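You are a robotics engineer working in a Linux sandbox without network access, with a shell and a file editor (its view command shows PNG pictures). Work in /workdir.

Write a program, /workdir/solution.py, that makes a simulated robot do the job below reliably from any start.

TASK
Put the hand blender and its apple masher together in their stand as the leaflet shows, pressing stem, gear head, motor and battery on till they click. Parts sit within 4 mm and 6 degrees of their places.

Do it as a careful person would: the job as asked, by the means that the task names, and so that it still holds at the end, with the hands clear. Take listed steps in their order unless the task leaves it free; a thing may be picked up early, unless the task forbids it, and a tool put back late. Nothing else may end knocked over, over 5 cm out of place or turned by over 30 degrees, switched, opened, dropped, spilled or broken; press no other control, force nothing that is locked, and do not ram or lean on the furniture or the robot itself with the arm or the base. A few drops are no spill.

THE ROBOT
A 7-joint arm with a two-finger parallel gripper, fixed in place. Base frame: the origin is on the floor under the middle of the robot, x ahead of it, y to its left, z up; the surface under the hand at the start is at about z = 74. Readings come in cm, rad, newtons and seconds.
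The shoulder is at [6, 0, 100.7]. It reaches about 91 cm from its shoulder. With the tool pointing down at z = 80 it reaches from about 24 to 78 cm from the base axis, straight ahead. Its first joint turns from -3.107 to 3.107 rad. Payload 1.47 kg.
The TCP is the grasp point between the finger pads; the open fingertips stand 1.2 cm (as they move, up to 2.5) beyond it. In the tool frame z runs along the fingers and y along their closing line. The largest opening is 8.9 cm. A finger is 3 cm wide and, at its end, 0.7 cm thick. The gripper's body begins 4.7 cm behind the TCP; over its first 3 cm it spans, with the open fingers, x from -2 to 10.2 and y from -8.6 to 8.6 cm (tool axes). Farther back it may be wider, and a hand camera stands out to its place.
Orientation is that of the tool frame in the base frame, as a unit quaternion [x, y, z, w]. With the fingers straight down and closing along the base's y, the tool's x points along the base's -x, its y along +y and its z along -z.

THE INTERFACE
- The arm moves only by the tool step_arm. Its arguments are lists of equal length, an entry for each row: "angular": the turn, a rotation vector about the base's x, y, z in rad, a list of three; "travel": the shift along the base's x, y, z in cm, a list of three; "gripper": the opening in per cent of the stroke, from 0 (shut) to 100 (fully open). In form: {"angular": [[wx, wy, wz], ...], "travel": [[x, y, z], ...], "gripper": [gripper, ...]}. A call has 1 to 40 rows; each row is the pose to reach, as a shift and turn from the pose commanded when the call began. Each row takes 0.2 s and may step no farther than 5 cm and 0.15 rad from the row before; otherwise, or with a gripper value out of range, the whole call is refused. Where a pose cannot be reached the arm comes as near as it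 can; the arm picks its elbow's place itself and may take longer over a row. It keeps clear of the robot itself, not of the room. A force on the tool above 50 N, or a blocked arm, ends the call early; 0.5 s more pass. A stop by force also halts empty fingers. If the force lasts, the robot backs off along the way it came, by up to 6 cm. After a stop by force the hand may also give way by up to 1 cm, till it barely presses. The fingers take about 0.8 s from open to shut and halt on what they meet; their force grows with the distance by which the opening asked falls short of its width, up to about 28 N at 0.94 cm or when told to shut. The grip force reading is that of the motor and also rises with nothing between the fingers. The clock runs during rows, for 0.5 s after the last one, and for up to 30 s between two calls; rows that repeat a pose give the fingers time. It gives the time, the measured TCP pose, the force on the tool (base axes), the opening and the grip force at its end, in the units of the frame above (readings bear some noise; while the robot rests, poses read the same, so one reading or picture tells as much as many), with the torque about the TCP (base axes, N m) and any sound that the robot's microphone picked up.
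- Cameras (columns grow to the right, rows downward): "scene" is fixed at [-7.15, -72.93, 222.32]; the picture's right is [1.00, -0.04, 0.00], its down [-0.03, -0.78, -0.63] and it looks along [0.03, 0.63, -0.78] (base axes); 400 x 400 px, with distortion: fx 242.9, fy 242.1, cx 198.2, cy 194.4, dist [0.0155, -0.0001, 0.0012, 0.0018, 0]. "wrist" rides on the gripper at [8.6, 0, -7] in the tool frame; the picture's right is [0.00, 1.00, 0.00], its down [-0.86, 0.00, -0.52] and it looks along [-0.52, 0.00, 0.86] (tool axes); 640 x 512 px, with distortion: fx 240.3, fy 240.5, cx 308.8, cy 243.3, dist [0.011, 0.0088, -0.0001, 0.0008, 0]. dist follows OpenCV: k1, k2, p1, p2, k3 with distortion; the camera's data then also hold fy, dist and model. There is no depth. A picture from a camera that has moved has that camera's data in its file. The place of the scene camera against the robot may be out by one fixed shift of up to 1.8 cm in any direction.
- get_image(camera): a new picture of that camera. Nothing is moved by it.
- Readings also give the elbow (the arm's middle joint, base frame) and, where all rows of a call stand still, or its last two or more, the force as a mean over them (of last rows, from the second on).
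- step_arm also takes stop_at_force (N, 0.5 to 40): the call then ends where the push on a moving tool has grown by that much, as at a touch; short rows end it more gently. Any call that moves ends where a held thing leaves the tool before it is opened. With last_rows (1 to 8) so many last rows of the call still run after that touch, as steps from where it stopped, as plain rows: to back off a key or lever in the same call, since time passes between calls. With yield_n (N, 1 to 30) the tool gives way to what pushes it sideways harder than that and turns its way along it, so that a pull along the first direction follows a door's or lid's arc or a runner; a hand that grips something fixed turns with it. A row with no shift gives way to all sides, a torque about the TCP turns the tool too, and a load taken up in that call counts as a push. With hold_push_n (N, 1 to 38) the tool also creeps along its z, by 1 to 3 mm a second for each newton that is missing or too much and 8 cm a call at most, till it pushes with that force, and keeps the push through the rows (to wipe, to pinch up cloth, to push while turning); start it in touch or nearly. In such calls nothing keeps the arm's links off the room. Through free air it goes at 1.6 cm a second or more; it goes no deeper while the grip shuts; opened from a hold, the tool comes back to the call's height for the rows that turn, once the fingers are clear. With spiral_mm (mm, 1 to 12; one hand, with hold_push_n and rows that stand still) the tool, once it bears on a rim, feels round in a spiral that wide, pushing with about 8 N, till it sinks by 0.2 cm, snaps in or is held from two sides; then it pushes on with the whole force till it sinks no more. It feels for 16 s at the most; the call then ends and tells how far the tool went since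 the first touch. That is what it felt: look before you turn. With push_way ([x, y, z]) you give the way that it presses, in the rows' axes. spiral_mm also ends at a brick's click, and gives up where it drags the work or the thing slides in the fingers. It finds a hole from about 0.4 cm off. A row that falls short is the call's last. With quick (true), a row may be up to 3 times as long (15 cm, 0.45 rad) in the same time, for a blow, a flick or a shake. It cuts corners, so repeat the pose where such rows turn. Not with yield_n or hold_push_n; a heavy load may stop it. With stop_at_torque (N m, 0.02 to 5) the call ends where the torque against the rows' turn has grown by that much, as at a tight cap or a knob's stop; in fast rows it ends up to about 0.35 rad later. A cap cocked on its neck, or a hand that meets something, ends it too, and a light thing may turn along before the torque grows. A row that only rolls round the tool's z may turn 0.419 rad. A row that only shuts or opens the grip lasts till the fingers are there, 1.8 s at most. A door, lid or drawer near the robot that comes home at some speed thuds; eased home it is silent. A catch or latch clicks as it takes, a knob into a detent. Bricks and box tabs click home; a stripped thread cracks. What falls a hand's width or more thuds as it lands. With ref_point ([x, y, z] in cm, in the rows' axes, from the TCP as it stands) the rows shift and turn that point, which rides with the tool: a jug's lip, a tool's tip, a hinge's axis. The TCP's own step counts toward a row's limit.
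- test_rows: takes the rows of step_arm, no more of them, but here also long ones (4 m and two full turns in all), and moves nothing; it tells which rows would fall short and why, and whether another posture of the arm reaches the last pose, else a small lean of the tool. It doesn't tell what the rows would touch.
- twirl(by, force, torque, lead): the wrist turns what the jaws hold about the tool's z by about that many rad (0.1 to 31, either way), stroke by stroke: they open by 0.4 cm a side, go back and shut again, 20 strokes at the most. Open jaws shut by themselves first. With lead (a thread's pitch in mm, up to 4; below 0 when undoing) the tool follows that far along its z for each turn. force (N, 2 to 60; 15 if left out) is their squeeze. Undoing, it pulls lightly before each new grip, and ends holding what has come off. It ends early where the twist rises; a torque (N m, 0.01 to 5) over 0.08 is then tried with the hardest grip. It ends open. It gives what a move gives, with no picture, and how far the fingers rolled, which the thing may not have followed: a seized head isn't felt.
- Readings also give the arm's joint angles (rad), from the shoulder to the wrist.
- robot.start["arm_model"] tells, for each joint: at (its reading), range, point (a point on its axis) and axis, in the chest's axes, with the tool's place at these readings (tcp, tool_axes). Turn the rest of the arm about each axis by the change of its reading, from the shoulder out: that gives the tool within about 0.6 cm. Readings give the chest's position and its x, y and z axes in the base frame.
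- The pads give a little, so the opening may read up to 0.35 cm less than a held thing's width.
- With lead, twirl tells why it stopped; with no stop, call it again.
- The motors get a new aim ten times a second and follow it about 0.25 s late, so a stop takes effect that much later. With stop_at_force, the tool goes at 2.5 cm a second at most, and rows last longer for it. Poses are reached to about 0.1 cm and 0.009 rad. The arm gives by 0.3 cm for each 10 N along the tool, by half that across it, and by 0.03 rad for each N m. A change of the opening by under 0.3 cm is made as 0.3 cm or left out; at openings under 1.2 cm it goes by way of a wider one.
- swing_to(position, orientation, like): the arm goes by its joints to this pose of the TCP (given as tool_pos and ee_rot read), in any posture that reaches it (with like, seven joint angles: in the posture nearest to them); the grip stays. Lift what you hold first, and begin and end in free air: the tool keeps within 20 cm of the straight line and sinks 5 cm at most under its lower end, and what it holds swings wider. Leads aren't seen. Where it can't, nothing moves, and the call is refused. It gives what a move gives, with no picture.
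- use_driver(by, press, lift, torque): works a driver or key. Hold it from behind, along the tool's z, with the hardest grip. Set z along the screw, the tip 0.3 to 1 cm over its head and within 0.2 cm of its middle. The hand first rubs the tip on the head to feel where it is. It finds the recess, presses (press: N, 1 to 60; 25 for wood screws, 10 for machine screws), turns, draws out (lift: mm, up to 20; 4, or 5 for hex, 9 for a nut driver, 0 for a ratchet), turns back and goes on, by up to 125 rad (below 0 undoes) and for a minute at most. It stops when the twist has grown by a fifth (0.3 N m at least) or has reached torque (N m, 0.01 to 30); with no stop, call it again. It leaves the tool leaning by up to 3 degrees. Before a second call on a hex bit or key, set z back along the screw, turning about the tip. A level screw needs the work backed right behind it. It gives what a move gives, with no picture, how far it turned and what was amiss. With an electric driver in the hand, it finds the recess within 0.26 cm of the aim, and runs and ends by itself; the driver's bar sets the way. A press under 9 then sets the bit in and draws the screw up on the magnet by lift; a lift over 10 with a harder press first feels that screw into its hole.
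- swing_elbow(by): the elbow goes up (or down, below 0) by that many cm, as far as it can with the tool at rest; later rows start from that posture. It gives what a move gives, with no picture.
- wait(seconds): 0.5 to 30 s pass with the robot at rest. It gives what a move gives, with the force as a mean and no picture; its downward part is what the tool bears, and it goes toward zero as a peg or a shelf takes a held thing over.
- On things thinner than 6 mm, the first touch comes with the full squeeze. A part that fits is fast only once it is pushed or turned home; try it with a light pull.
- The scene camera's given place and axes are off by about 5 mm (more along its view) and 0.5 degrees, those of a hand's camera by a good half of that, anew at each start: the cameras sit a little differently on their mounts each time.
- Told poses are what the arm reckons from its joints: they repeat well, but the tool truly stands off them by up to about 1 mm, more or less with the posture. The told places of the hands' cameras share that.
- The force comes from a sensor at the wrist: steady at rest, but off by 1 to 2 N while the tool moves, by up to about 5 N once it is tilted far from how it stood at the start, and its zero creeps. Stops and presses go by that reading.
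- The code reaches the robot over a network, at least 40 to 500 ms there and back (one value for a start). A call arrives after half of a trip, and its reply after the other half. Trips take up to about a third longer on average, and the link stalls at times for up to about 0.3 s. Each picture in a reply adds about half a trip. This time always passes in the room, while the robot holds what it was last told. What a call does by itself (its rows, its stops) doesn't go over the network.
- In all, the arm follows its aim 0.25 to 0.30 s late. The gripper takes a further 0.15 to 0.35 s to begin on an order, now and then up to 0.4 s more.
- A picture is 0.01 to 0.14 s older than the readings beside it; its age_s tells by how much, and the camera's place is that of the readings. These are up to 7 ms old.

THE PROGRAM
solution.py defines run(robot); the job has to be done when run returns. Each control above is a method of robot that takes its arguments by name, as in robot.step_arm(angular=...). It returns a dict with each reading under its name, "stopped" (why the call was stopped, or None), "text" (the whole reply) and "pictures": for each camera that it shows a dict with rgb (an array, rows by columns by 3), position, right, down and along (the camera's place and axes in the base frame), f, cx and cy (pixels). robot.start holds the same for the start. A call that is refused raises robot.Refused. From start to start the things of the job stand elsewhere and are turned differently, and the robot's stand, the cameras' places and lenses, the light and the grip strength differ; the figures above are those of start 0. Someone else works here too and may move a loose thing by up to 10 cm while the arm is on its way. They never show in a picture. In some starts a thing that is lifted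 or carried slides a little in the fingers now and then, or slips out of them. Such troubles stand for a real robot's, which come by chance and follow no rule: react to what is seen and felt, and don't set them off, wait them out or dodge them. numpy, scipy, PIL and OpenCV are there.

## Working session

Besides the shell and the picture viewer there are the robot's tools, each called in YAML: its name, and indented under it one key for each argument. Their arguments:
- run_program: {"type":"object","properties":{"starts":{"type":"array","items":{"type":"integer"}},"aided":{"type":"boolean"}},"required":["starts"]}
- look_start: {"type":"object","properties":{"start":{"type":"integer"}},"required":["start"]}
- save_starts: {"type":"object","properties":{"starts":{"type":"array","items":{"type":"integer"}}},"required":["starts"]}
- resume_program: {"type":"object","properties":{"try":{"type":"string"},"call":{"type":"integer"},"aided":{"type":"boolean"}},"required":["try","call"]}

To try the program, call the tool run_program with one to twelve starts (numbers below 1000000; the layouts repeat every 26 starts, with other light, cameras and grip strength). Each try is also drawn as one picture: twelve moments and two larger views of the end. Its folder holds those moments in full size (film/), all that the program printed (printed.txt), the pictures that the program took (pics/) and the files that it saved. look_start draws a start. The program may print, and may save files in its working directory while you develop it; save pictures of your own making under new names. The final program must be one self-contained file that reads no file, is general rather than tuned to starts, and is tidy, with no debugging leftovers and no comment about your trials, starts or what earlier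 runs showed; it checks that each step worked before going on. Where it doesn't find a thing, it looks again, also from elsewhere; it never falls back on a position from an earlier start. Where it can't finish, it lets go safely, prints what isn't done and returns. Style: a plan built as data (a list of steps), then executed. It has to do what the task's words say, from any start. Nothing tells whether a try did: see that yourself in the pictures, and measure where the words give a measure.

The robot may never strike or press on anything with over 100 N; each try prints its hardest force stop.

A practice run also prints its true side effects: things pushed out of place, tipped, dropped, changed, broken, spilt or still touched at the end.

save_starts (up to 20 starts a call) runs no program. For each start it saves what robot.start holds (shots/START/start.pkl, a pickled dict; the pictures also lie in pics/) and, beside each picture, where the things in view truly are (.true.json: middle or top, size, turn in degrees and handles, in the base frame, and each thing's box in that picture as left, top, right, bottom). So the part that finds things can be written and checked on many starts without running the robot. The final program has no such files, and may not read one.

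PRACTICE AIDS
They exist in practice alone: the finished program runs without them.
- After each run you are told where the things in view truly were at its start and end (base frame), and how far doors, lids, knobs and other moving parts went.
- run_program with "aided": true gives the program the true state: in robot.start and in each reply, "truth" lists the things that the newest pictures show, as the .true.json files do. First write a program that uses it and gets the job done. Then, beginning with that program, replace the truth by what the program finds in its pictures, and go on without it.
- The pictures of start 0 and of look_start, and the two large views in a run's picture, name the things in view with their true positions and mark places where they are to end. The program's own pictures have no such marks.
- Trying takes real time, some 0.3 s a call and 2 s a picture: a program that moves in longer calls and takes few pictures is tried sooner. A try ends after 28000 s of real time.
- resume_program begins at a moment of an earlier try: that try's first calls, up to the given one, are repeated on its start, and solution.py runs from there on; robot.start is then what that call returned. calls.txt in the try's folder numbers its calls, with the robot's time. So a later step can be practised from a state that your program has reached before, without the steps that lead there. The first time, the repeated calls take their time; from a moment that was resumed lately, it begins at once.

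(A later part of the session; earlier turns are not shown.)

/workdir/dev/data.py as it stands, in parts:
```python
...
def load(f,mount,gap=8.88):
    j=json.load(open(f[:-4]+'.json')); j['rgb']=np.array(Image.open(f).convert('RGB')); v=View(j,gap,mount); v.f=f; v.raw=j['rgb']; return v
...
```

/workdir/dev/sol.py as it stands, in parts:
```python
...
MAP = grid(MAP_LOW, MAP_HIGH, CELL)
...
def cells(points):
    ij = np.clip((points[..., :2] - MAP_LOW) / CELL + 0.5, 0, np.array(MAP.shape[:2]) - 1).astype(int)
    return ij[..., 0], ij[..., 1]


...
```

resume_program:
  try: "runs/029_start119"
  call: 78
  aided: true

```text
start 119: the program ran to its end; ended at 829 s after 210 calls; force stops 0; side effects: none; picture: runs/030_start119/film.png
truly, at the start (base frame, cm): blender stand middle [56.1, -0.9, 75.9], turned -153.0 degrees; mashing cage middle [50.6, -23.3, 75.8], turned 163.0 degrees; mashing paddle middle [48.1, 22.4, 75.7], turned 22.0 degrees; drive rod middle [38.2, 1.6, 78.7], turned 69.0 degrees; blending foot middle [61.8, 27.9, 81.0], turned -157.0 degrees; drive rod middle [36.1, -4.0, 78.7], turned 69.0 degrees; masher stem middle [63.1, -24.1, 79.6], turned 158.0 degrees; gear head middle [58.1, 18.5, 76.6], turned 120.0 degrees; motor unit middle [38.0, 16.7, 80.0], turned -168.0 degrees; battery pack middle [41.0, -23.5, 76.3], turned -173.0 degrees; screw band middle [45.5, 38.3, 75.0], turned 90.0 degrees; screw band middle [36.8, 38.9, 75.0], turned 90.0 degrees; screw band middle [54.2, 38.9, 75.0], turned 90.0 degrees; glass lid middle [39.1, 48.3, 75.4], turned 90.0 degrees; glass lid middle [46.9, 48.3, 75.4], turned 90.0 degrees; lid board middle [50.8, 48.3, 74.4], turned 90.0 degrees
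truly, at the end (base frame, cm): blender stand middle [56.1, -0.9, 75.9], turned -153.0 degrees; mashing cage middle [60.9, 1.4, 77.2], turned -173.0 degrees; blending foot middle [51.0, -3.5, 82.4], turned -175.0 degrees; masher stem middle [60.9, 1.4, 84.1], turned 158.0 degrees; gear head middle [60.9, 1.4, 90.7], turned 120.0 degrees; motor unit middle [51.0, -3.5, 93.9], turned -153.0 degrees; battery pack middle [51.0, -3.5, 101.1], turned -168.0 degrees; rod holder middle [37.2, -1.2, 75.6], turned -111.0 degrees
The blender and the masher are assembled.
calls 210 t 828.8
```

resume_program:
  try: "runs/029_start125"
  call: 78
  aided: true

```text
start 125: the program ran to its end; ended at 2027 s after 448 calls; force stops 0; side effects: none; picture: runs/031_start125/film.png
truly, at the start (base frame, cm): blender stand middle [51.8, -10.3, 75.9], turned -97.0 degrees; mashing cage middle [39.6, -30.1, 75.8], turned 170.0 degrees; mashing paddle middle [38.4, -4.2, 75.7], turned 92.0 degrees; drive rod middle [40.2, -11.5, 78.7], turned 60.0 degrees; blending foot middle [61.0, 13.0, 81.0], turned -79.0 degrees; drive rod middle [37.1, -16.6, 78.7], turned 60.0 degrees; masher stem middle [61.9, -29.2, 79.6], turned -11.0 degrees; gear head middle [65.1, -2.9, 76.6], turned -171.0 degrees; motor unit middle [52.1, 17.8, 80.0], turned -45.0 degrees; battery pack middle [64.3, -14.9, 76.3], turned 136.0 degrees; rod holder middle [38.6, -14.1, 75.6], turned -120.0 degrees
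truly, at the end (base frame, cm): blender stand middle [51.8, -10.3, 75.9], turned -97.0 degrees; mashing cage middle [52.5, -5.2, 77.2], turned 176.0 degrees; drive rod middle [52.5, -11.9, 75.9], turned 60.0 degrees; blending foot middle [61.0, 13.0, 81.0], turned -79.0 degrees; drive rod middle [39.1, -19.6, 78.7], turned 78.0 degrees; masher stem middle [52.5, -5.2, 84.1], turned -4.0 degrees; gear head middle [65.1, -2.9, 76.6], turned -171.0 degrees; motor unit middle [52.1, 17.8, 80.0], turned -45.0 degrees; battery pack middle [64.3, -14.9, 76.3], turned 136.0 degrees; rod holder middle [39.7, -16.4, 75.6], turned -104.0 degrees
first rod: the arm does not reach there
The first rod could not be put in its place.
Not done: first rod onto stem, gear head onto stem, foot onto stand, second rod onto foot, motor onto foot, battery onto motor
calls 448 t 2026.8
```

resume_program:
  try: "runs/029_start123"
  call: 137
  aided: true

```text
start 123: the program ran to its end; ended at 1940 s after 424 calls; force stops 0; side effects: none; picture: runs/032_start123/film.png
truly, at the start (base frame, cm): blender stand middle [49.7, 7.3, 75.9], turned -82.0 degrees; mashing cage middle [46.4, -19.3, 75.8], turned 168.0 degrees; drive rod middle [34.9, 8.3, 78.7], turned 115.0 degrees; blending foot middle [62.5, 22.4, 81.0], turned 173.0 degrees; drive rod middle [37.4, 2.9, 78.7], turned 115.0 degrees; masher stem middle [59.9, -17.0, 79.6], turned -85.0 degrees; gear head middle [53.3, 24.1, 76.6], turned 33.0 degrees; motor unit middle [39.5, 28.1, 80.0], turned 131.0 degrees; battery pack middle [35.2, -12.2, 76.3], turned -126.0 degrees; rod holder middle [36.1, 5.6, 75.6], turned -65.0 degrees
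truly, at the end (base frame, cm): blender stand middle [49.7, 7.3, 75.9], turned -82.0 degrees; mashing cage middle [49.1, 12.4, 77.2], turned 176.0 degrees; drive rod middle [49.5, 6.7, 75.9], turned -112.0 degrees; blending foot middle [62.5, 22.4, 81.0], turned 173.0 degrees; drive rod middle [37.3, 2.9, 78.7], turned 112.0 degrees; masher stem middle [49.1, 12.4, 84.1], turned -23.0 degrees; gear head middle [53.3, 24.1, 76.6], turned 33.0 degrees; motor unit middle [39.5, 28.1, 80.0], turned 131.0 degrees; battery pack middle [35.2, -12.2, 76.3], turned -126.0 degrees; rod holder middle [36.1, 5.6, 75.6], turned -65.0 degrees
first rod: the hand cannot get at it
first rod: the hand cannot get at it
first rod: the hand cannot get at it
The first rod could not be put in its place.
Not done: first rod onto stem, gear head onto stem, foot onto stand, second rod onto foot, motor onto foot, battery onto motor
calls 424 t 1940.1
```

```bash
cd /workdir; for r in 030_start119 031_start125 032_start123; do echo == $r; grep -E "find .*rod v3 q|best_shove|!!|pick|stop_at_force': 5|choose_grasp \[" runs/$r/log.txt | awk '/find/{f=$0;next} {if(f)print f; f=""; print}' | head -21 | sed "s/{'stop_at_force': 5.0}//; s/err.*//" | cut -c1-130; done
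```

```text
== 030_start119
 12  223.3  find first rod v3 q 0.73 [58.69 -3.78 75.72] ax [-0.65  0.76  0.05] 
 12  223.3  best_shove [ 51.06   4.28  78.48 130.55 -12.  ] by [ 2.6  -3.04] [11.8s]
 16  251.2  . step_  [53.64, 1.23, 78.4] F [-0.4, 0.4, 0.0] gap 0.0  
 29  286.3  find first rod v3 q 0.56 [60.99 -6.45 75.84] ax [-0.67  0.74  0.03] 
 29  286.3  best_shove [ 60.96  -8.89  78.   -92.73   0.  ] by [-3.7   4.07] [17.4s]
 34  328.4  . step_  [57.2, -4.8, 77.93] F [0.4, 0.3, 0.0] gap 0.0  
 47  362.8  find first rod v3 q 0.60 [61.13 -6.24 75.77] ax [-0.7   0.71  0.04] 
 47  362.8  best_shove [62.06 -9.57 78.35 89.49 45.  ] by [-3.85  3.92] [17.5s]
 51  401.0  . step_  [58.22, -5.61, 78.35] F [2.1, -0.8, -1.6] gap 0.0  
 64  437.8  find first rod v3 q 0.61 [61.14 -6.23 75.78] ax [-0.7   0.71  0.04] 
 64  437.8  best_shove [  60.86   -8.34   78.64 -135.59  -12.  ] by [-3.85  3.93] [19.6s]
 69  483.3  . step_  [57.05, -4.38, 78.68] F [0.7, 0.2, -0.5] gap 0.0  
 82  518.9  find first rod v3 q 0.63 [61.14 -6.25 75.67] ax [-0.7   0.71  0.06] 
 82  518.9 choose_grasp [ 61.66  -6.78  78.02 -45.56   0.  ] h 0.7 o 2.7 seat False q [-0.11  0.29  0.02  1.8  -0.01  1.05  0.7 ] 
 82  518.9 pick FIRST ROD
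107  587.3  find first rod v3 q 0.74 [ 60.24 -15.01  74.31] ax [-0.77 -0.63  0.05] 
107  587.3 choose_grasp [  54.18  -19.98   76.81 -140.68    0.  ] h 7.85 o 3.4 seat True q [-0.82  0.45  0.61  1.81 -0.3   0.97 -0
107  587.3 pick FIRST ROD
124  641.6 choose_grasp [ 58.16  18.39  77.96 -93.58   0.  ] h 3.2 o 6.3 seat True q [-0.01 -0.2  -0.01  2.02 -0.    1.32 -1.45] [
124  641.6 pick GEAR HEAD
140  677.6 choose_grasp [ 61.75  27.81  86.52 -86.48   0.  ] h 12.05 o 6.2 seat True q [ 0.12  0.26 -0.11  1.66  0.03  1.23  1.63]
== 031_start125
 12  215.1  find first rod v3 q 0.65 [ 48.98 -12.08  75.97] ax [0.98 0.21 0.02] 
 12  215.1  best_shove [ 55.88 -13.53  78.61 -47.74 -30.  ] by [2.96 2.69] [15.4s]
 16  249.6  . step_  [58.83, -10.79, 78.58] F [-0.3, 0.1, -0.2] gap 0.0  
 29  287.8  find first rod v3 q 0.61 [ 49.14 -12.58  75.97] ax [0.95 0.32 0.02] 
 31  298.1  best_shove [ 58.8   -8.3   78.71 -11.63 -12.  ] by [-1.11 -5.39] [16.0s]
 35  332.9  . step_  [57.7, -13.72, 78.86] F [0.2, 0.1, 3.8] gap 0.0  
 48  372.8  find first rod v3 q 0.72 [ 48.19 -10.31  76.  ] ax [ 0.96 -0.28  0.02] 
 50  383.6  best_shove [ 46.78 -10.48  78.82 -61.24 -30.  ] by [ 2.88 -0.84] [17.7s]
 55  422.2  . step_  [49.6, -11.37, 78.79] F [-0.1, 0.3, 0.3] gap 0.0  
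 68  459.4  find first rod v3 q 0.72 [ 48.21 -10.3   75.88] ax [ 0.96 -0.29  0.03] 
 68  459.4  best_shove [ 46.79 -10.46  78.82 -61.77 -30.  ] by [ 2.87 -0.87] [16.6s]
 72  494.3  . step_  [49.66, -11.35, 78.77] F [-0.2, -0.8, 0.1] gap 0.0  
 85  531.5  find first rod v3 q 0.71 [ 48.23 -10.37  75.93] ax [ 0.96 -0.28  0.02] 
 87  541.1  best_shove [ 46.82 -10.54  78.82 -61.43 -30.  ] by [ 2.88 -0.85] [17.1s]
 91  572.5  . step_  [49.66, -11.41, 78.81] F [0.3, -0.1, 0.2] gap 0.0  
104  610.7  find first rod v3 q 0.71 [ 48.19 -10.34  75.79] ax [ 0.96 -0.28  0.04] 
106  620.0  best_shove [ 46.78 -10.5   78.82 -61.47 -30.  ] by [ 2.88 -0.85] [16.3s]
110  650.6  . step_  [49.69, -11.34, 78.83] F [0.0, -0.2, 0.0] gap 0.0  
123  689.6  find first rod v3 q 0.70 [ 48.21 -10.32  75.88] ax [ 0.96 -0.29  0.03] 
123  689.6  best_shove [ 46.8  -10.48  78.82 -61.65 -30.  ] by [ 2.87 -0.86] [16.5s]
127  724.4  . step_  [49.68, -11.34, 78.87] F [0.3, -0.2, -0.2] gap 0.0  
== 032_start123
 12  373.2  find first rod v3 q 0.66 [44.84  5.75 75.94] ax [1.   0.06 0.03] 
 12  373.2  best_shove [  42.75    5.06   78.47 -131.31    0.  ] by [2.99 0.19] [13.3s]
 17  410.3  . step_  [43.9, 5.14, 78.48] F [-0.1, 0.1, -0.2] gap 0.0 row 5: the force on the tool changed by as much a 
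 30  444.8  find first rod v3 q 0.64 [44.84  5.75 75.88] ax [1.   0.07 0.02] 
 30  444.8  best_shove [ 43.57   5.11  78.77 -41.13 -30.  ] by [2.99 0.2 ] [14.4s]
 34  475.3  . step_  [46.58, 5.3, 78.8] F [-0.5, -0.2, 0.6] gap 0.0  
 47  512.1  find first rod v3 q 0.65 [44.86  5.77 75.88] ax [1.   0.07 0.02] 
 47  512.1  best_shove [ 43.59   5.13  78.77 -41.22 -30.  ] by [2.99 0.2 ] [15.4s]
 51  544.4  . step_  [46.6, 5.28, 78.82] F [-0.4, -0.1, -0.4] gap 0.0  
 64  581.2  find first rod v3 q 0.66 [44.85  5.78 75.81] ax [1.   0.06 0.03] 
 64  581.2  best_shove [ 43.59   6.43  78.75 -71.29 -30.  ] by [ 2.69 -1.33] [14.8s]
 68  613.3  . step_  [45.05, 5.79, 78.75] F [-0.1, 0.2, -0.7] gap 0.0 row 6: the force on the tool changed by as much a 
 81  650.0  find first rod v3 q 0.71 [45.47  4.99 75.84] ax [0.99 0.11 0.03] 
 81  650.0  best_shove [ 43.1    3.23  78.6  -98.83 -30.  ] by [2.42 1.77] [17.3s]
 85  685.7  . step_  [45.27, 4.75, 78.58] F [-0.3, 0.0, -0.1] gap 0.0 row 8: the force on the tool changed by as much a 
 98  721.8  find first rod v3 q 0.66 [45.6   5.1  75.31] ax [0.99 0.13 0.09] 
100  730.9  best_shove [ 43.56   3.53  78.34 -97.5  -12.  ] by [2.38 1.83] [15.4s]
104  761.0  . step_  [45.39, 4.94, 78.43] F [-0.7, -0.4, 2.3] gap 0.0 row 8: the force on the tool changed by as much a 
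117  796.4  find first rod v3 q 0.74 [45.7   5.3  75.82] ax [0.99 0.11 0.03] 
117  796.4  best_shove [ 43.34   3.54  78.43 -98.71 -30.  ] by [2.42 1.78] [16.8s]
121  831.6  . step_  [45.4, 5.01, 78.48] F [-0.3, -0.1, 0.2] gap 0.0 row 8: the force on the tool changed by as much a 
```

```bash
cd /workdir && python3 - <<'E'
import pickle
A=pickle.load(open('runs/031_start125/tr.pkl','rb')); last=None
for k in sorted(A):
    h=[(t['centre'],t['yaw']) for t in A[k]['truth'] if t['name']=='rod holder']
    if h and h!=last: print(k,h); last=h
E
grep -n "does not reach" -B8 -A3 runs/031_start125/log.txt | grep -v refit | cut -c1-260
```

```text
2 [([38.6, -14.1, 75.6], -120.0)]
414 [([39.7, -16.4, 75.6], -104.0)]
163-236 1185.9  set_fingers 0.0 -> 0.0 F [-0.3, -0.4, -0.2] 
164-238 1192.4  . step_ {'stop_at_force': 4.0} [58.98, -12.96, 78.28] F [-0.3, -0.2, -0.3] gap 0.0  
165-239 1194.6  . step_ {'stop_at_force': 5.0} [56.14, -12.1, 78.33] F [0.6, -0.4, 1.9] gap 0.0  
166-240 1195.8 seek first rod
169-246 1209.7  find first rod v3 q 0.64 [46.73 -9.85 76.05] ax [ 0.95 -0.3   0.01] err [-0.07 -0.13  0.19] tilt 89.4/87 [6.2s]
170-249 1222.7  . step_ {} [48.0, -10.03, 92.47] F [-0.3, -0.6, -0.5] gap 8.87  {'out of reach, approached as far as the arm can': 'row 1 (row 1: joint 3, 7 at its end (1 is at the shoulder); short by 0.5 cm and 0.017 rad)'}
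171:249 1222.7  !! the arm does not reach there
172-251 1229.3 . swing {} [46.93, -9.59, 103.71] F [-0.3, -0.6, -0.5] gap 8.87  
173-251 1229.3 choose_grasp first rod NONE [1.5s]
174-251 1229.3 shove first rod
```

```bash
cd /workdir && awk '$1>=402 && $1<=420' runs/031_start125/log.txt | grep -v refit | cut -c1-200; cat > /tmp/t.py <<'E'
exec(open('/workdir/dev/data.py').read())
A=pickle.load(open('runs/031_start125/tr.pkl','rb'))
print([k for k in A if 395<k<420])
k=max(k for k in A if k<414); print({n:t[1] for n,t in A[k]['things'].items()})
E
python3 /tmp/t.py
```

```text
407 1842.8  find first rod v3 q 0.71 [46.65 -8.72 75.78] ax [ 0.91 -0.41  0.04] err [-0.03  0.01  0.04] tilt 87.9/87 [4.6s]
407 1842.8 choose_grasp first rod NONE [1.5s]
407 1842.8 shove first rod
407 1842.8  best_shove [44.9  -8.23 78.42 35.69 45.  ] by [ 2.33 -3.25] [10.6s]
408 1862.7  set_fingers 0.0 -> 0.0 F [-0.5, -0.3, -0.6] 
410 1870.1  . step_ {'stop_at_force': 4.0} [44.89, -8.18, 78.46] F [-0.4, 0.3, -0.9] gap 0.0  
411 1872.7  . step_ {'stop_at_force': 5.0} [47.14, -11.45, 78.47] F [-0.4, 0.5, -1.1] gap 0.0  
412 1873.9 seek first rod
418 1888.4  find holder v3 q 0.78 [ 39.55 -16.45  74.04] ax [-0. -0.  1.] err [-0.15 -0.05  0.04] tilt 0.0/0 [1.0s]
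418 1888.4  find first rod v3 q 0.68 [46.62 -8.8  76.  ] ax [ 0.91 -0.41  0.01] err [-0.05 -0.06  0.15] tilt 89.4/87 [6.1s]
[397, 399, 401, 403, 405, 407, 414, 416, 418]
{'leaflet': array([ 71.824, -13.936,  74.022]), 'stand': array([ 51.817, -10.377,  74.045]), 'gear head': array([65.101, -2.907, 73.963]), 'holder': array([ 38.584, -14.048,  74.009]), 'motor': array([52.01 , 17.865, 74.043]), 'battery': array([ 64.254, -14.95 ,  73.963]), 'foot': array([60.95 , 12.991, 73.98 ]), 'second rod': array([ 37.081, -16.644,  74.508]), 'cage': array([52.578, -5.237, 75.446]), 'paddle': array([52.451, -5.29 , 75.845]), 'stem': array([52.532, -5.241, 78.446]), 'first rod': array([46.628, -8.756, 75.776])}
```

```bash
cd /workdir && ls runs/031_start125/film | head -20; python3 - <<'E'
import cv2,glob,numpy as np
F=sorted(glob.glob('/workdir/runs/031_start125/film/*.png')); print(cv2.imread(F[0]).shape, cv2.imread(F[-1]).shape)
E
```

```text
00_0s.png
01_60s.png
02_105s.png
03_175s.png
04_295s.png
05_428s.png
06_641s.png
07_898s.png
08_1192s.png
09_1475s.png
10_1733s.png
11_2027s.png
(400, 640, 3) (400, 640, 3)
```

View /workdir/runs/031_start125/film.png

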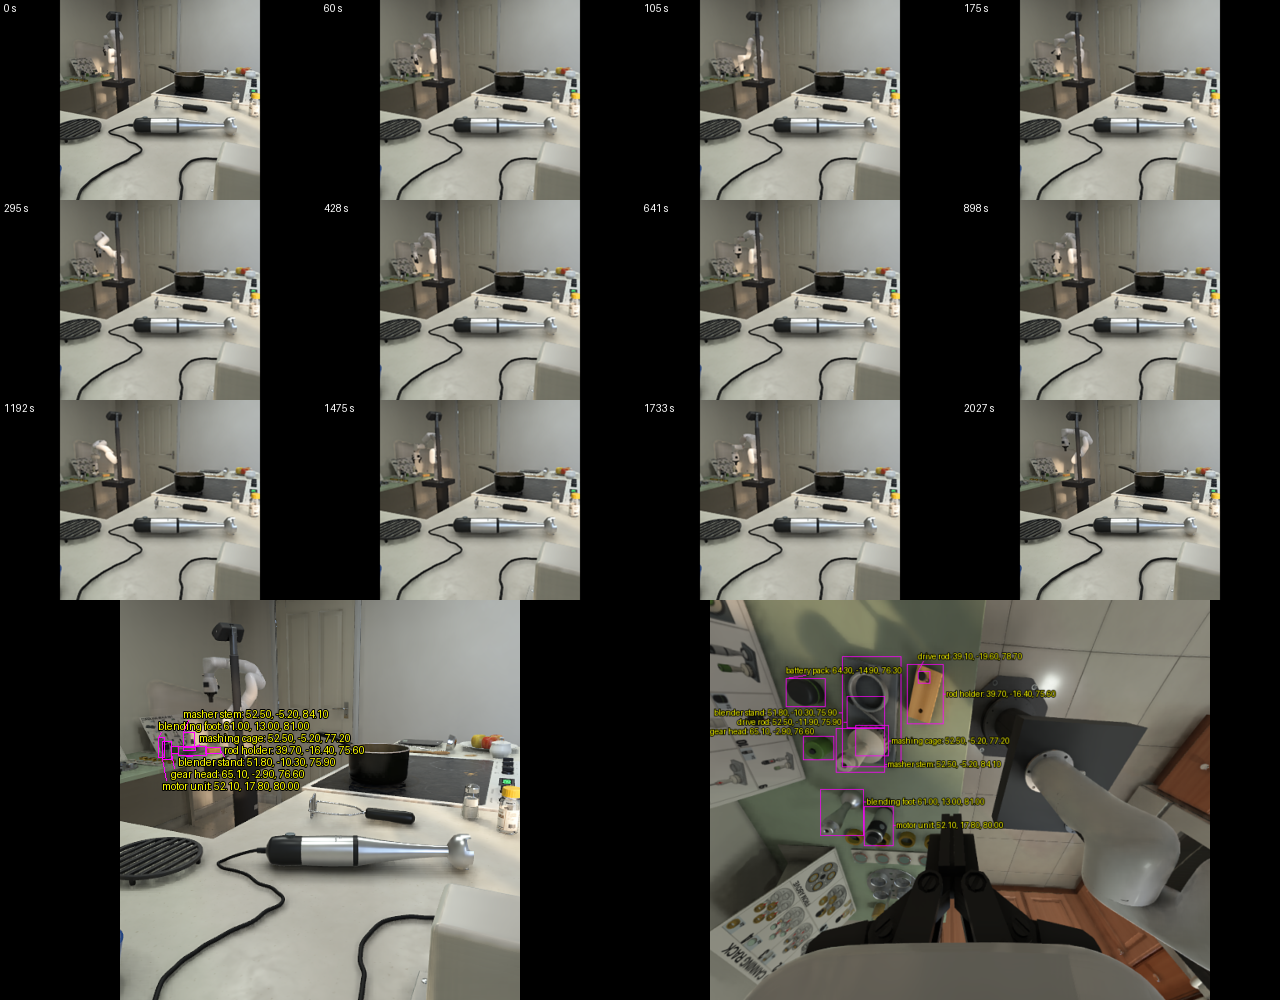

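```bash
cd /workdir && cat > /tmp/t.py <<'E'
exec(open('/workdir/dev/data.py').read())
L=pickle.load(open('dev/layouts.pkl','rb'))
for s in (4,18,23,7,6): print(s,[float(MAP[:,0,0][np.argmax(np.convolve(L[s][1][:,cells(np.array([0,y,0.]))[1]],np.ones(8),'valid')>7)]) for y in (-30,-20,-10,0,10,20,30)],{n:t[1][:2].round().tolist() for n,t in L[s][0].items() if t[1][0]<56})
E
python3 /tmp/t.py
```

```text
4 [10.0, 39.0, 39.0, 39.0, 39.0, 39.25, 39.25] {'cage': [47.0, -10.0], 'gear head': [56.0, 29.0], 'holder': [51.0, 5.0], 'paddle': [47.0, 20.0], 'first rod': [51.0, 8.0], 'second rod': [50.0, 2.0]}
18 [10.0, 44.0, 44.0, 44.0, 44.0, 44.0, 44.0] {'holder': [52.0, 6.0], 'motor': [52.0, 27.0], 'battery': [51.0, -16.0], 'foot': [51.0, 36.0], 'first rod': [52.0, 9.0], 'second rod': [52.0, 3.0]}
23 [39.0, 39.0, 38.75, 39.0, 39.0, 39.0, 39.0] {'cage': [51.0, -36.0], 'gear head': [51.0, -2.0], 'holder': [48.0, -15.0], 'battery': [49.0, -26.0], 'first rod': [49.0, -12.0], 'second rod': [47.0, -18.0]}
7 [10.0, 38.75, 38.75, 39.0, 39.0, 39.0, 39.0] {'cage': [48.0, -10.0], 'gear head': [44.0, 19.0], 'holder': [44.0, 8.0], 'paddle': [48.0, 31.0], 'foot': [43.0, 40.0], 'first rod': [44.0, 11.0], 'second rod': [43.0, 5.0]}
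6 [10.0, 39.0, 38.75, 39.0, 39.0, 39.0, 39.0] {'cage': [55.0, -12.0], 'holder': [46.0, 6.0], 'motor': [51.0, 40.0], 'paddle': [50.0, 29.0], 'first rod': [45.0, 9.0], 'second rod': [47.0, 4.0]}
```

```bash
cd /workdir && ls src dev dev/snap && wc -l src/*.py && ls runs | tail -20
```

```text
dev:
base.py
build.py
calib.py
cases.pkl
data.py
drop.py
drops.py
e1.py
e10.py
e11.py
e12.py
e13.py
e2.py
e3.py
e4.py
e5.py
e6.py
e7.py
e8.py
e9.py
ed.py
fit008.pkl
geo.py
ins.py
layouts.pkl
lint.py
mc.py
mc2.py
mc3.py
mc4.py
mkres.py
mont.py
norod.py
r.sh
reach.py
rep.py
res.py
rodcases.pkl
rods.py
sheet.py
short.py
show.py
snap
sol.py
t1.py
t2.py
t3.py
t4.py
wrap.py

dev/snap:
src019
src023
src026
src028

src:
a_shapes.py
b_vision.py
c_search.py
d_arm.py
e_scene.py
f_grasps.py
g_job.py
  265 src/a_shapes.py
  213 src/b_vision.py
  160 src/c_search.py
  263 src/d_arm.py
  176 src/e_scene.py
  278 src/f_grasps.py
  479 src/g_job.py
 1834 total
028_start114
028_start115
028_start116
028_start117
028_start118
028_start122
028_start134
029_start119
029_start120
029_start121
029_start123
029_start124
029_start125
029_start126
029_start127
029_start128
029_start129
030_start119
031_start125
032_start123
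```

```bash
cd /workdir && cat src/d_arm.py
```

```text
# ---------------------------------------------------------------- the arm
# A pose of the tool is (x, y, z, heading, pitch). The camera's side faces the heading, the fingers lean
# that way by the pitch, and they always close along a level line.

class Trouble(Exception):
    """Something went otherwise than planned."""


SHOULDER = np.array([6.0, 0.0])
GIVE = np.array([0.015, 0.015, 0.03])  # cm for each newton
# Joint ranges that keep the arm off its stops, its full stretch and a straight wrist.
EASY_LOW = np.array([-2.5, -1.8, -3, 0.75, -2.3, 0.2, -2.9])
EASY_HIGH = np.array([2.5, 1.9, 3, 3.13, 2.3, 2.9, 2.9])
STRAIGHT_ELBOW = 0.55


def attitude(poses):
    return about_z(poses[..., 3]) @ about_y(-poses[..., 4]) @ np.diag([1.0, -1.0, -1.0])


def raised(poses, by):
    return poses + np.multiply.outer(by, [0, 0, 1, 0, 0])


def distance(poses, pose):
    return np.linalg.norm((poses - pose) * [1, 1, 1, 9, 9], axis=-1)


def bearing(points):
    return azimuth(points[..., :2] - SHOULDER)


def drawn_in(pose, reach):
    """The pose, brought within that distance of the shoulder's axis."""
    out = pose[:2] - SHOULDER
    return np.r_[SHOULDER + out * min(1, reach / np.linalg.norm(out)), pose[2:]]


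class Arm:
    def __init__(self, robot):
        self.robot, self.reading = robot, robot.start
        self.model = {key: np.array(value, float) for key, value in robot.start["arm_model"].items()}
        self.chest = np.array(robot.start["chest position"])
        side = self.tool.rot[:, 0]
        rough = bearing(self.tool.pos) - self.reading["joint angles"][6]
        self.angles = np.array([rough + wrap(azimuth(side) - rough), np.arcsin(side[2])])
        self.opening = STROKE
        self.held_width = None
        self.clicked = False
        self.bumps = 0

    @property
    def tool(self):
        return Thing("tool", np.array(self.reading["tool_pos"]), Rotation.from_quat(self.reading["ee_rot"]).as_matrix())

    @property
    def pose(self):
        return np.r_[self.reading["tool_pos"], self.angles]

    @property
    def gap(self):
        return float(np.clip(self.reading["finger_gap"], 0, STROKE))

    def postures(self, poses):
        """Joint angles for the poses with the elbow up, and whether they reach them."""
        model, wanted = self.model, attitude(poses)
        joints = np.tile([0, 0.3, 0, 1.7, 0, 1.2, 0], (len(poses), 1))
        joints[:, 0], joints[:, 6] = bearing(poses), bearing(poses) - poses[:, 3]
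        for _ in range(16):
            rot, shift, points, axes = np.tile(np.eye(3), (len(poses), 1, 1)), self.chest, [], []
            for point, axis, angle in zip(model["point"], unit(model["axis"]), (joints - model["at"]).T):
                points.append(rot @ point + shift)
                axes.append(rot @ axis)
                rot = rot @ turn(np.outer(angle, axis))
                shift = points[-1] - rot @ point
            tcp = rot @ model["tcp"] + shift
            miss = np.c_[(poses[:, :3] - tcp) / 30, turn_of(wanted @ model["tool_axes"] @ rot.transpose(0, 2, 1))]
            jacobian = np.dstack([np.cross(axes, tcp - np.array(points)) / 30, axes]).transpose(1, 0, 2)
            jacobian[:, 2] = 0
            normal = jacobian @ jacobian.transpose(0, 2, 1) + 1e-3 * np.eye(7)
            change = np.linalg.solve(normal, jacobian @ miss[..., None])[..., 0]
            joints += change / np.maximum(1, np.abs(change).max(1, keepdims=True) / 0.4)
        return joints, np.linalg.norm(miss, axis=1) < 0.005

    def strain(self, poses):
        """How awkward each pose is for the arm; infinite where it is out of easy reach."""
        joints, reached = self.postures(poses)
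        margins = np.minimum(joints - EASY_LOW, EASY_HIGH - joints)
        return np.where(reached & (margins > 0).all(1), 3 * np.exp(-np.abs(margins) / 0.25).sum(1), np.inf)

    def overstretched(self, poses):
        joints, reached = self.postures(poses)
        return ~reached | (joints[:, 3] < STRAIGHT_ELBOW)

    def listen(self, reply):
        self.clicked |= "snap" in str(reply.get("heard"))

    def note(self, reading):
        self.reading = reading
        self.listen(reading)
        if self.held_width and ("left the tool" in str(reading["stopped"]) or self.gap < 0.3 * self.held_width):
            self.held_width = None
            raise Trouble("it slipped out of the fingers")

    def send(self, travel, angular, **guards):
        self.note(self.robot.step_arm(travel=travel.tolist(), angular=angular.tolist(),
                                      gripper=[100 * (self.opening / STROKE)] * len(travel), **guards))

    def stay(self, rows, **guards):
        self.send(np.zeros((rows, 3)), np.zeros((rows, 3)), **guards)

    def follow(self, waypoints, pace, **guards):
        """Moves through the waypoints at pace cm a row; tells whether it got to the end without a stop."""
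        path = np.vstack([self.pose, waypoints])
        rows = np.vstack([line_between(a, b, pace)[1:] for a, b in pairwise(path)])
        for poses in np.array_split(rows, -(-len(rows) // 40)):
            tool = self.tool
            try:
                self.send(poses[:, :3] - tool.pos, turn_of(attitude(poses) @ tool.rot.T), **guards)
            finally:
                nearest = np.linalg.norm(attitude(poses) - self.tool.rot, axis=(1, 2)).argmin()
                short = self.reading["stopped"] or "out of reach" in self.reading["text"]
                self.angles = poses[nearest if short else -1, 3:]
            if short:
                return False
        return True

    def move(self, waypoints, pace=4.0):
        if self.follow(waypoints, pace):
            return
        if not self.reading["stopped"]:
            raise Trouble("the arm does not reach there")
        self.bumps += 1
        raise Trouble("the arm has met something on its way")

    def lower(self, shift, pace=0.4):
        """Shifts sideways, then goes down until it touches something; tells how far short of the end that was."""
        end = self.pose[2] + shift[2]
        travel = spread(shift * [1, 1, 0], shift, max(pace, abs(shift[2]) / 38))
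        self.send(travel, 0 * travel, stop_at_force=4.0)
        return self.pose[2] - end

    def press(self, force, spiral):
        """Presses straight down; with a spiral, in mm, it feels round for the hole first."""
        self.stay(10, push_way=[0, 0, -1], hold_push_n=force, **({"spiral_mm": spiral} if spiral else {}))

    def ease(self):
        """Takes the load off whatever the tool presses on."""
        force = np.array(self.reading["force"])
        if np.linalg.norm(force) > 5:
            self.follow([self.pose + np.r_[0.85 * GIVE * force, 0, 0]], pace=0.5)

    def set_fingers(self, opening):
        self.opening, self.held_width = min(opening, STROKE), None
        self.stay(2)

    def is_twisted(self):
        """Whether the arm has strayed far from its easy posture."""
        joints, reached = self.postures(self.pose[None])
        return reached[0] and np.abs(joints[0] - self.reading["joint angles"]).max() > 1.0

    def swing(self, pose):
        """Goes through free air to a pose, in the easy posture."""
        with suppress(self.robot.Refused):
            self.note(self.robot.swing_to(position=pose[:3].tolist(), like=self.postures(pose[None])[0][0].tolist(),
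                                          orientation=Rotation.from_matrix(attitude(pose)).as_quat().tolist()))
            self.angles = pose[3:]


def line_between(start, end, pace):
    """Poses from start to end that lie one row apart."""
    change = end - start
    rows = max(np.linalg.norm(change[:3]) / pace, np.linalg.norm(change[3:]) / 0.12, 1)
    return np.linspace(start, end, int(np.ceil(rows - 1e-6)) + 1)


# ---------------------------------------------------------------- room to move

MAP_LOW, MAP_HIGH, CELL = np.array([10.0, -70.0]), np.array([125.0, 90.0]), 0.25
MAP = grid(MAP_LOW, MAP_HIGH, CELL)
MARGINS, MARGIN_COSTS = (0.25, 0.75, 1.5, 3.0), (np.inf, 3.0, 1.5, 0.7)
CLUTTER_HEIGHT = 2.5
HAND = [Box((-2, -5, -7.7), (2, 5, -4.7)), Box((-4, -7, -17), (4, 7, -7.7)),
        Box((2, -6, -15), (10.2, 6, -4.7)), Box((-7, -7, -31), (7, 7, -17))]


@lru_cache(None)
def hand_cloud(*gaps):
    """Points on the hand and wrist, with the fingers at each of the gaps, in the tool's axes."""
    return np.vstack([box.surface(1.2)[0] for box in HAND]
                     + [box.surface(0.75)[0] for gap in gaps for box in finger_boxes(gap)])


def cells(points):
    ij = np.clip((points[..., :2] - MAP_LOW) / CELL + 0.5, 0, np.array(MAP.shape[:2]) - 1).astype(int)
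    return ij[..., 0], ij[..., 1]


def widened(layer, margin):
    steps = spread(-margin, margin, CELL)
    return cv2.dilate(np.float32(layer), np.uint8(np.hypot(steps, steps[:, None]) < margin + CELL / 2))


class Terrain:
    """The heights of what stands on the table, widened by each of MARGINS."""

    def __init__(self, things, clutter):
        heights = np.full(MAP.shape[:2], TABLE)
        for thing in things:
            cloud = thing.cloud()
            np.maximum.at(heights, cells(cloud), cloud[:, 2])
            if thing.kind == "leaflet":
                heights[MAP[..., 0] > cloud[:, 0].max()] = TABLE + 60  # the wall behind it
        self.clutter, self.cores = clutter > 0, -widened(-widened(heights, CELL), 1.0)
        cluttered = np.maximum(heights, TABLE + CLUTTER_HEIGHT * clutter)
        self.layers = np.dstack([widened(heights, MARGINS[0])] + [widened(cluttered, m) for m in MARGINS[1:]])
        self.room = distance_transform_edt(self.layers[..., 1] <= TABLE) * CELL  # how far the table is bare all round

    def headroom(self, poses, cloud):
        """How far a cloud that rides with the tool is above the terrain, for each pose and margin."""
        points = poses[:, None, :3] + cloud @ attitude(poses).transpose(0, 2, 1)
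        return (points[..., 2:] - self.layers[cells(points)]).min(1)

    def tightness(self, poses, cloud):
        """How cramped each pose is; infinite where the cloud would touch something."""
        return np.where(self.headroom(poses, cloud) < 0.15, MARGIN_COSTS, 0).sum(1)

    def height(self, points):
        return self.layers[(*cells(points), 0)]

    def lets_pass(self, points):
        """Whether the points are over the table and do no more than graze what stands on it."""
        return not (self.clutter[cells(points)] | (points[..., 2] < self.cores[cells(points)] - 0.4)).any()

    def could_bear(self, thing):
        """Whether the thing could rest at its pose, neither buried nor in mid-air."""
        above = thing.cloud()[:, 2] - self.height(thing.cloud())
        return np.mean(above < -0.5) < 0.4 and above.min() < 1

    def above(self, poses, cloud, clearance=2.0):
        """The poses, raised where needed to clear everything by a wide margin."""
        return raised(poses, np.maximum(clearance - self.headroom(poses, cloud)[:, -1], 0))

    def route(self, stops, cloud, pace):
        """Waypoints straight up, then across by way of the stops, no higher than needed, then straight down."""
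        line = np.vstack([stops[0], *(line_between(a, b, pace)[1:] for a, b in pairwise(stops) if (a != b).any())])
        needed = maximum_filter1d(self.above(line, cloud)[:, 2], 3)
        line[:, 2] = np.minimum(np.maximum.accumulate(needed), np.maximum.accumulate(needed[::-1])[::-1])
        return np.vstack([line[0], line, line[-1], stops[-1]])

    def free_spots(self, near, shun, count=6):
        """Roomy places on the bare table within easy reach and far from the things to shun, the nearer ones first."""
        reach = np.linalg.norm(MAP[..., :2] - SHOULDER, axis=2)
        merit = (np.minimum(self.room, 9) - 0.1 * np.linalg.norm((MAP - near)[..., :2], axis=2)
                 - 0.4 * np.maximum(np.abs(reach - 46) - 8, 0) - 100 * (self.room < 4))
        merit -= sum(50 * (np.linalg.norm(MAP - centre_of(thing), axis=2) < 20) for thing in shun)
        spots = []
        for _ in range(count):
            spots.append(MAP.reshape(-1, 3)[merit.argmax()])
            merit[np.linalg.norm(MAP - spots[-1], axis=2) < 6] = -np.inf
        return spots
```

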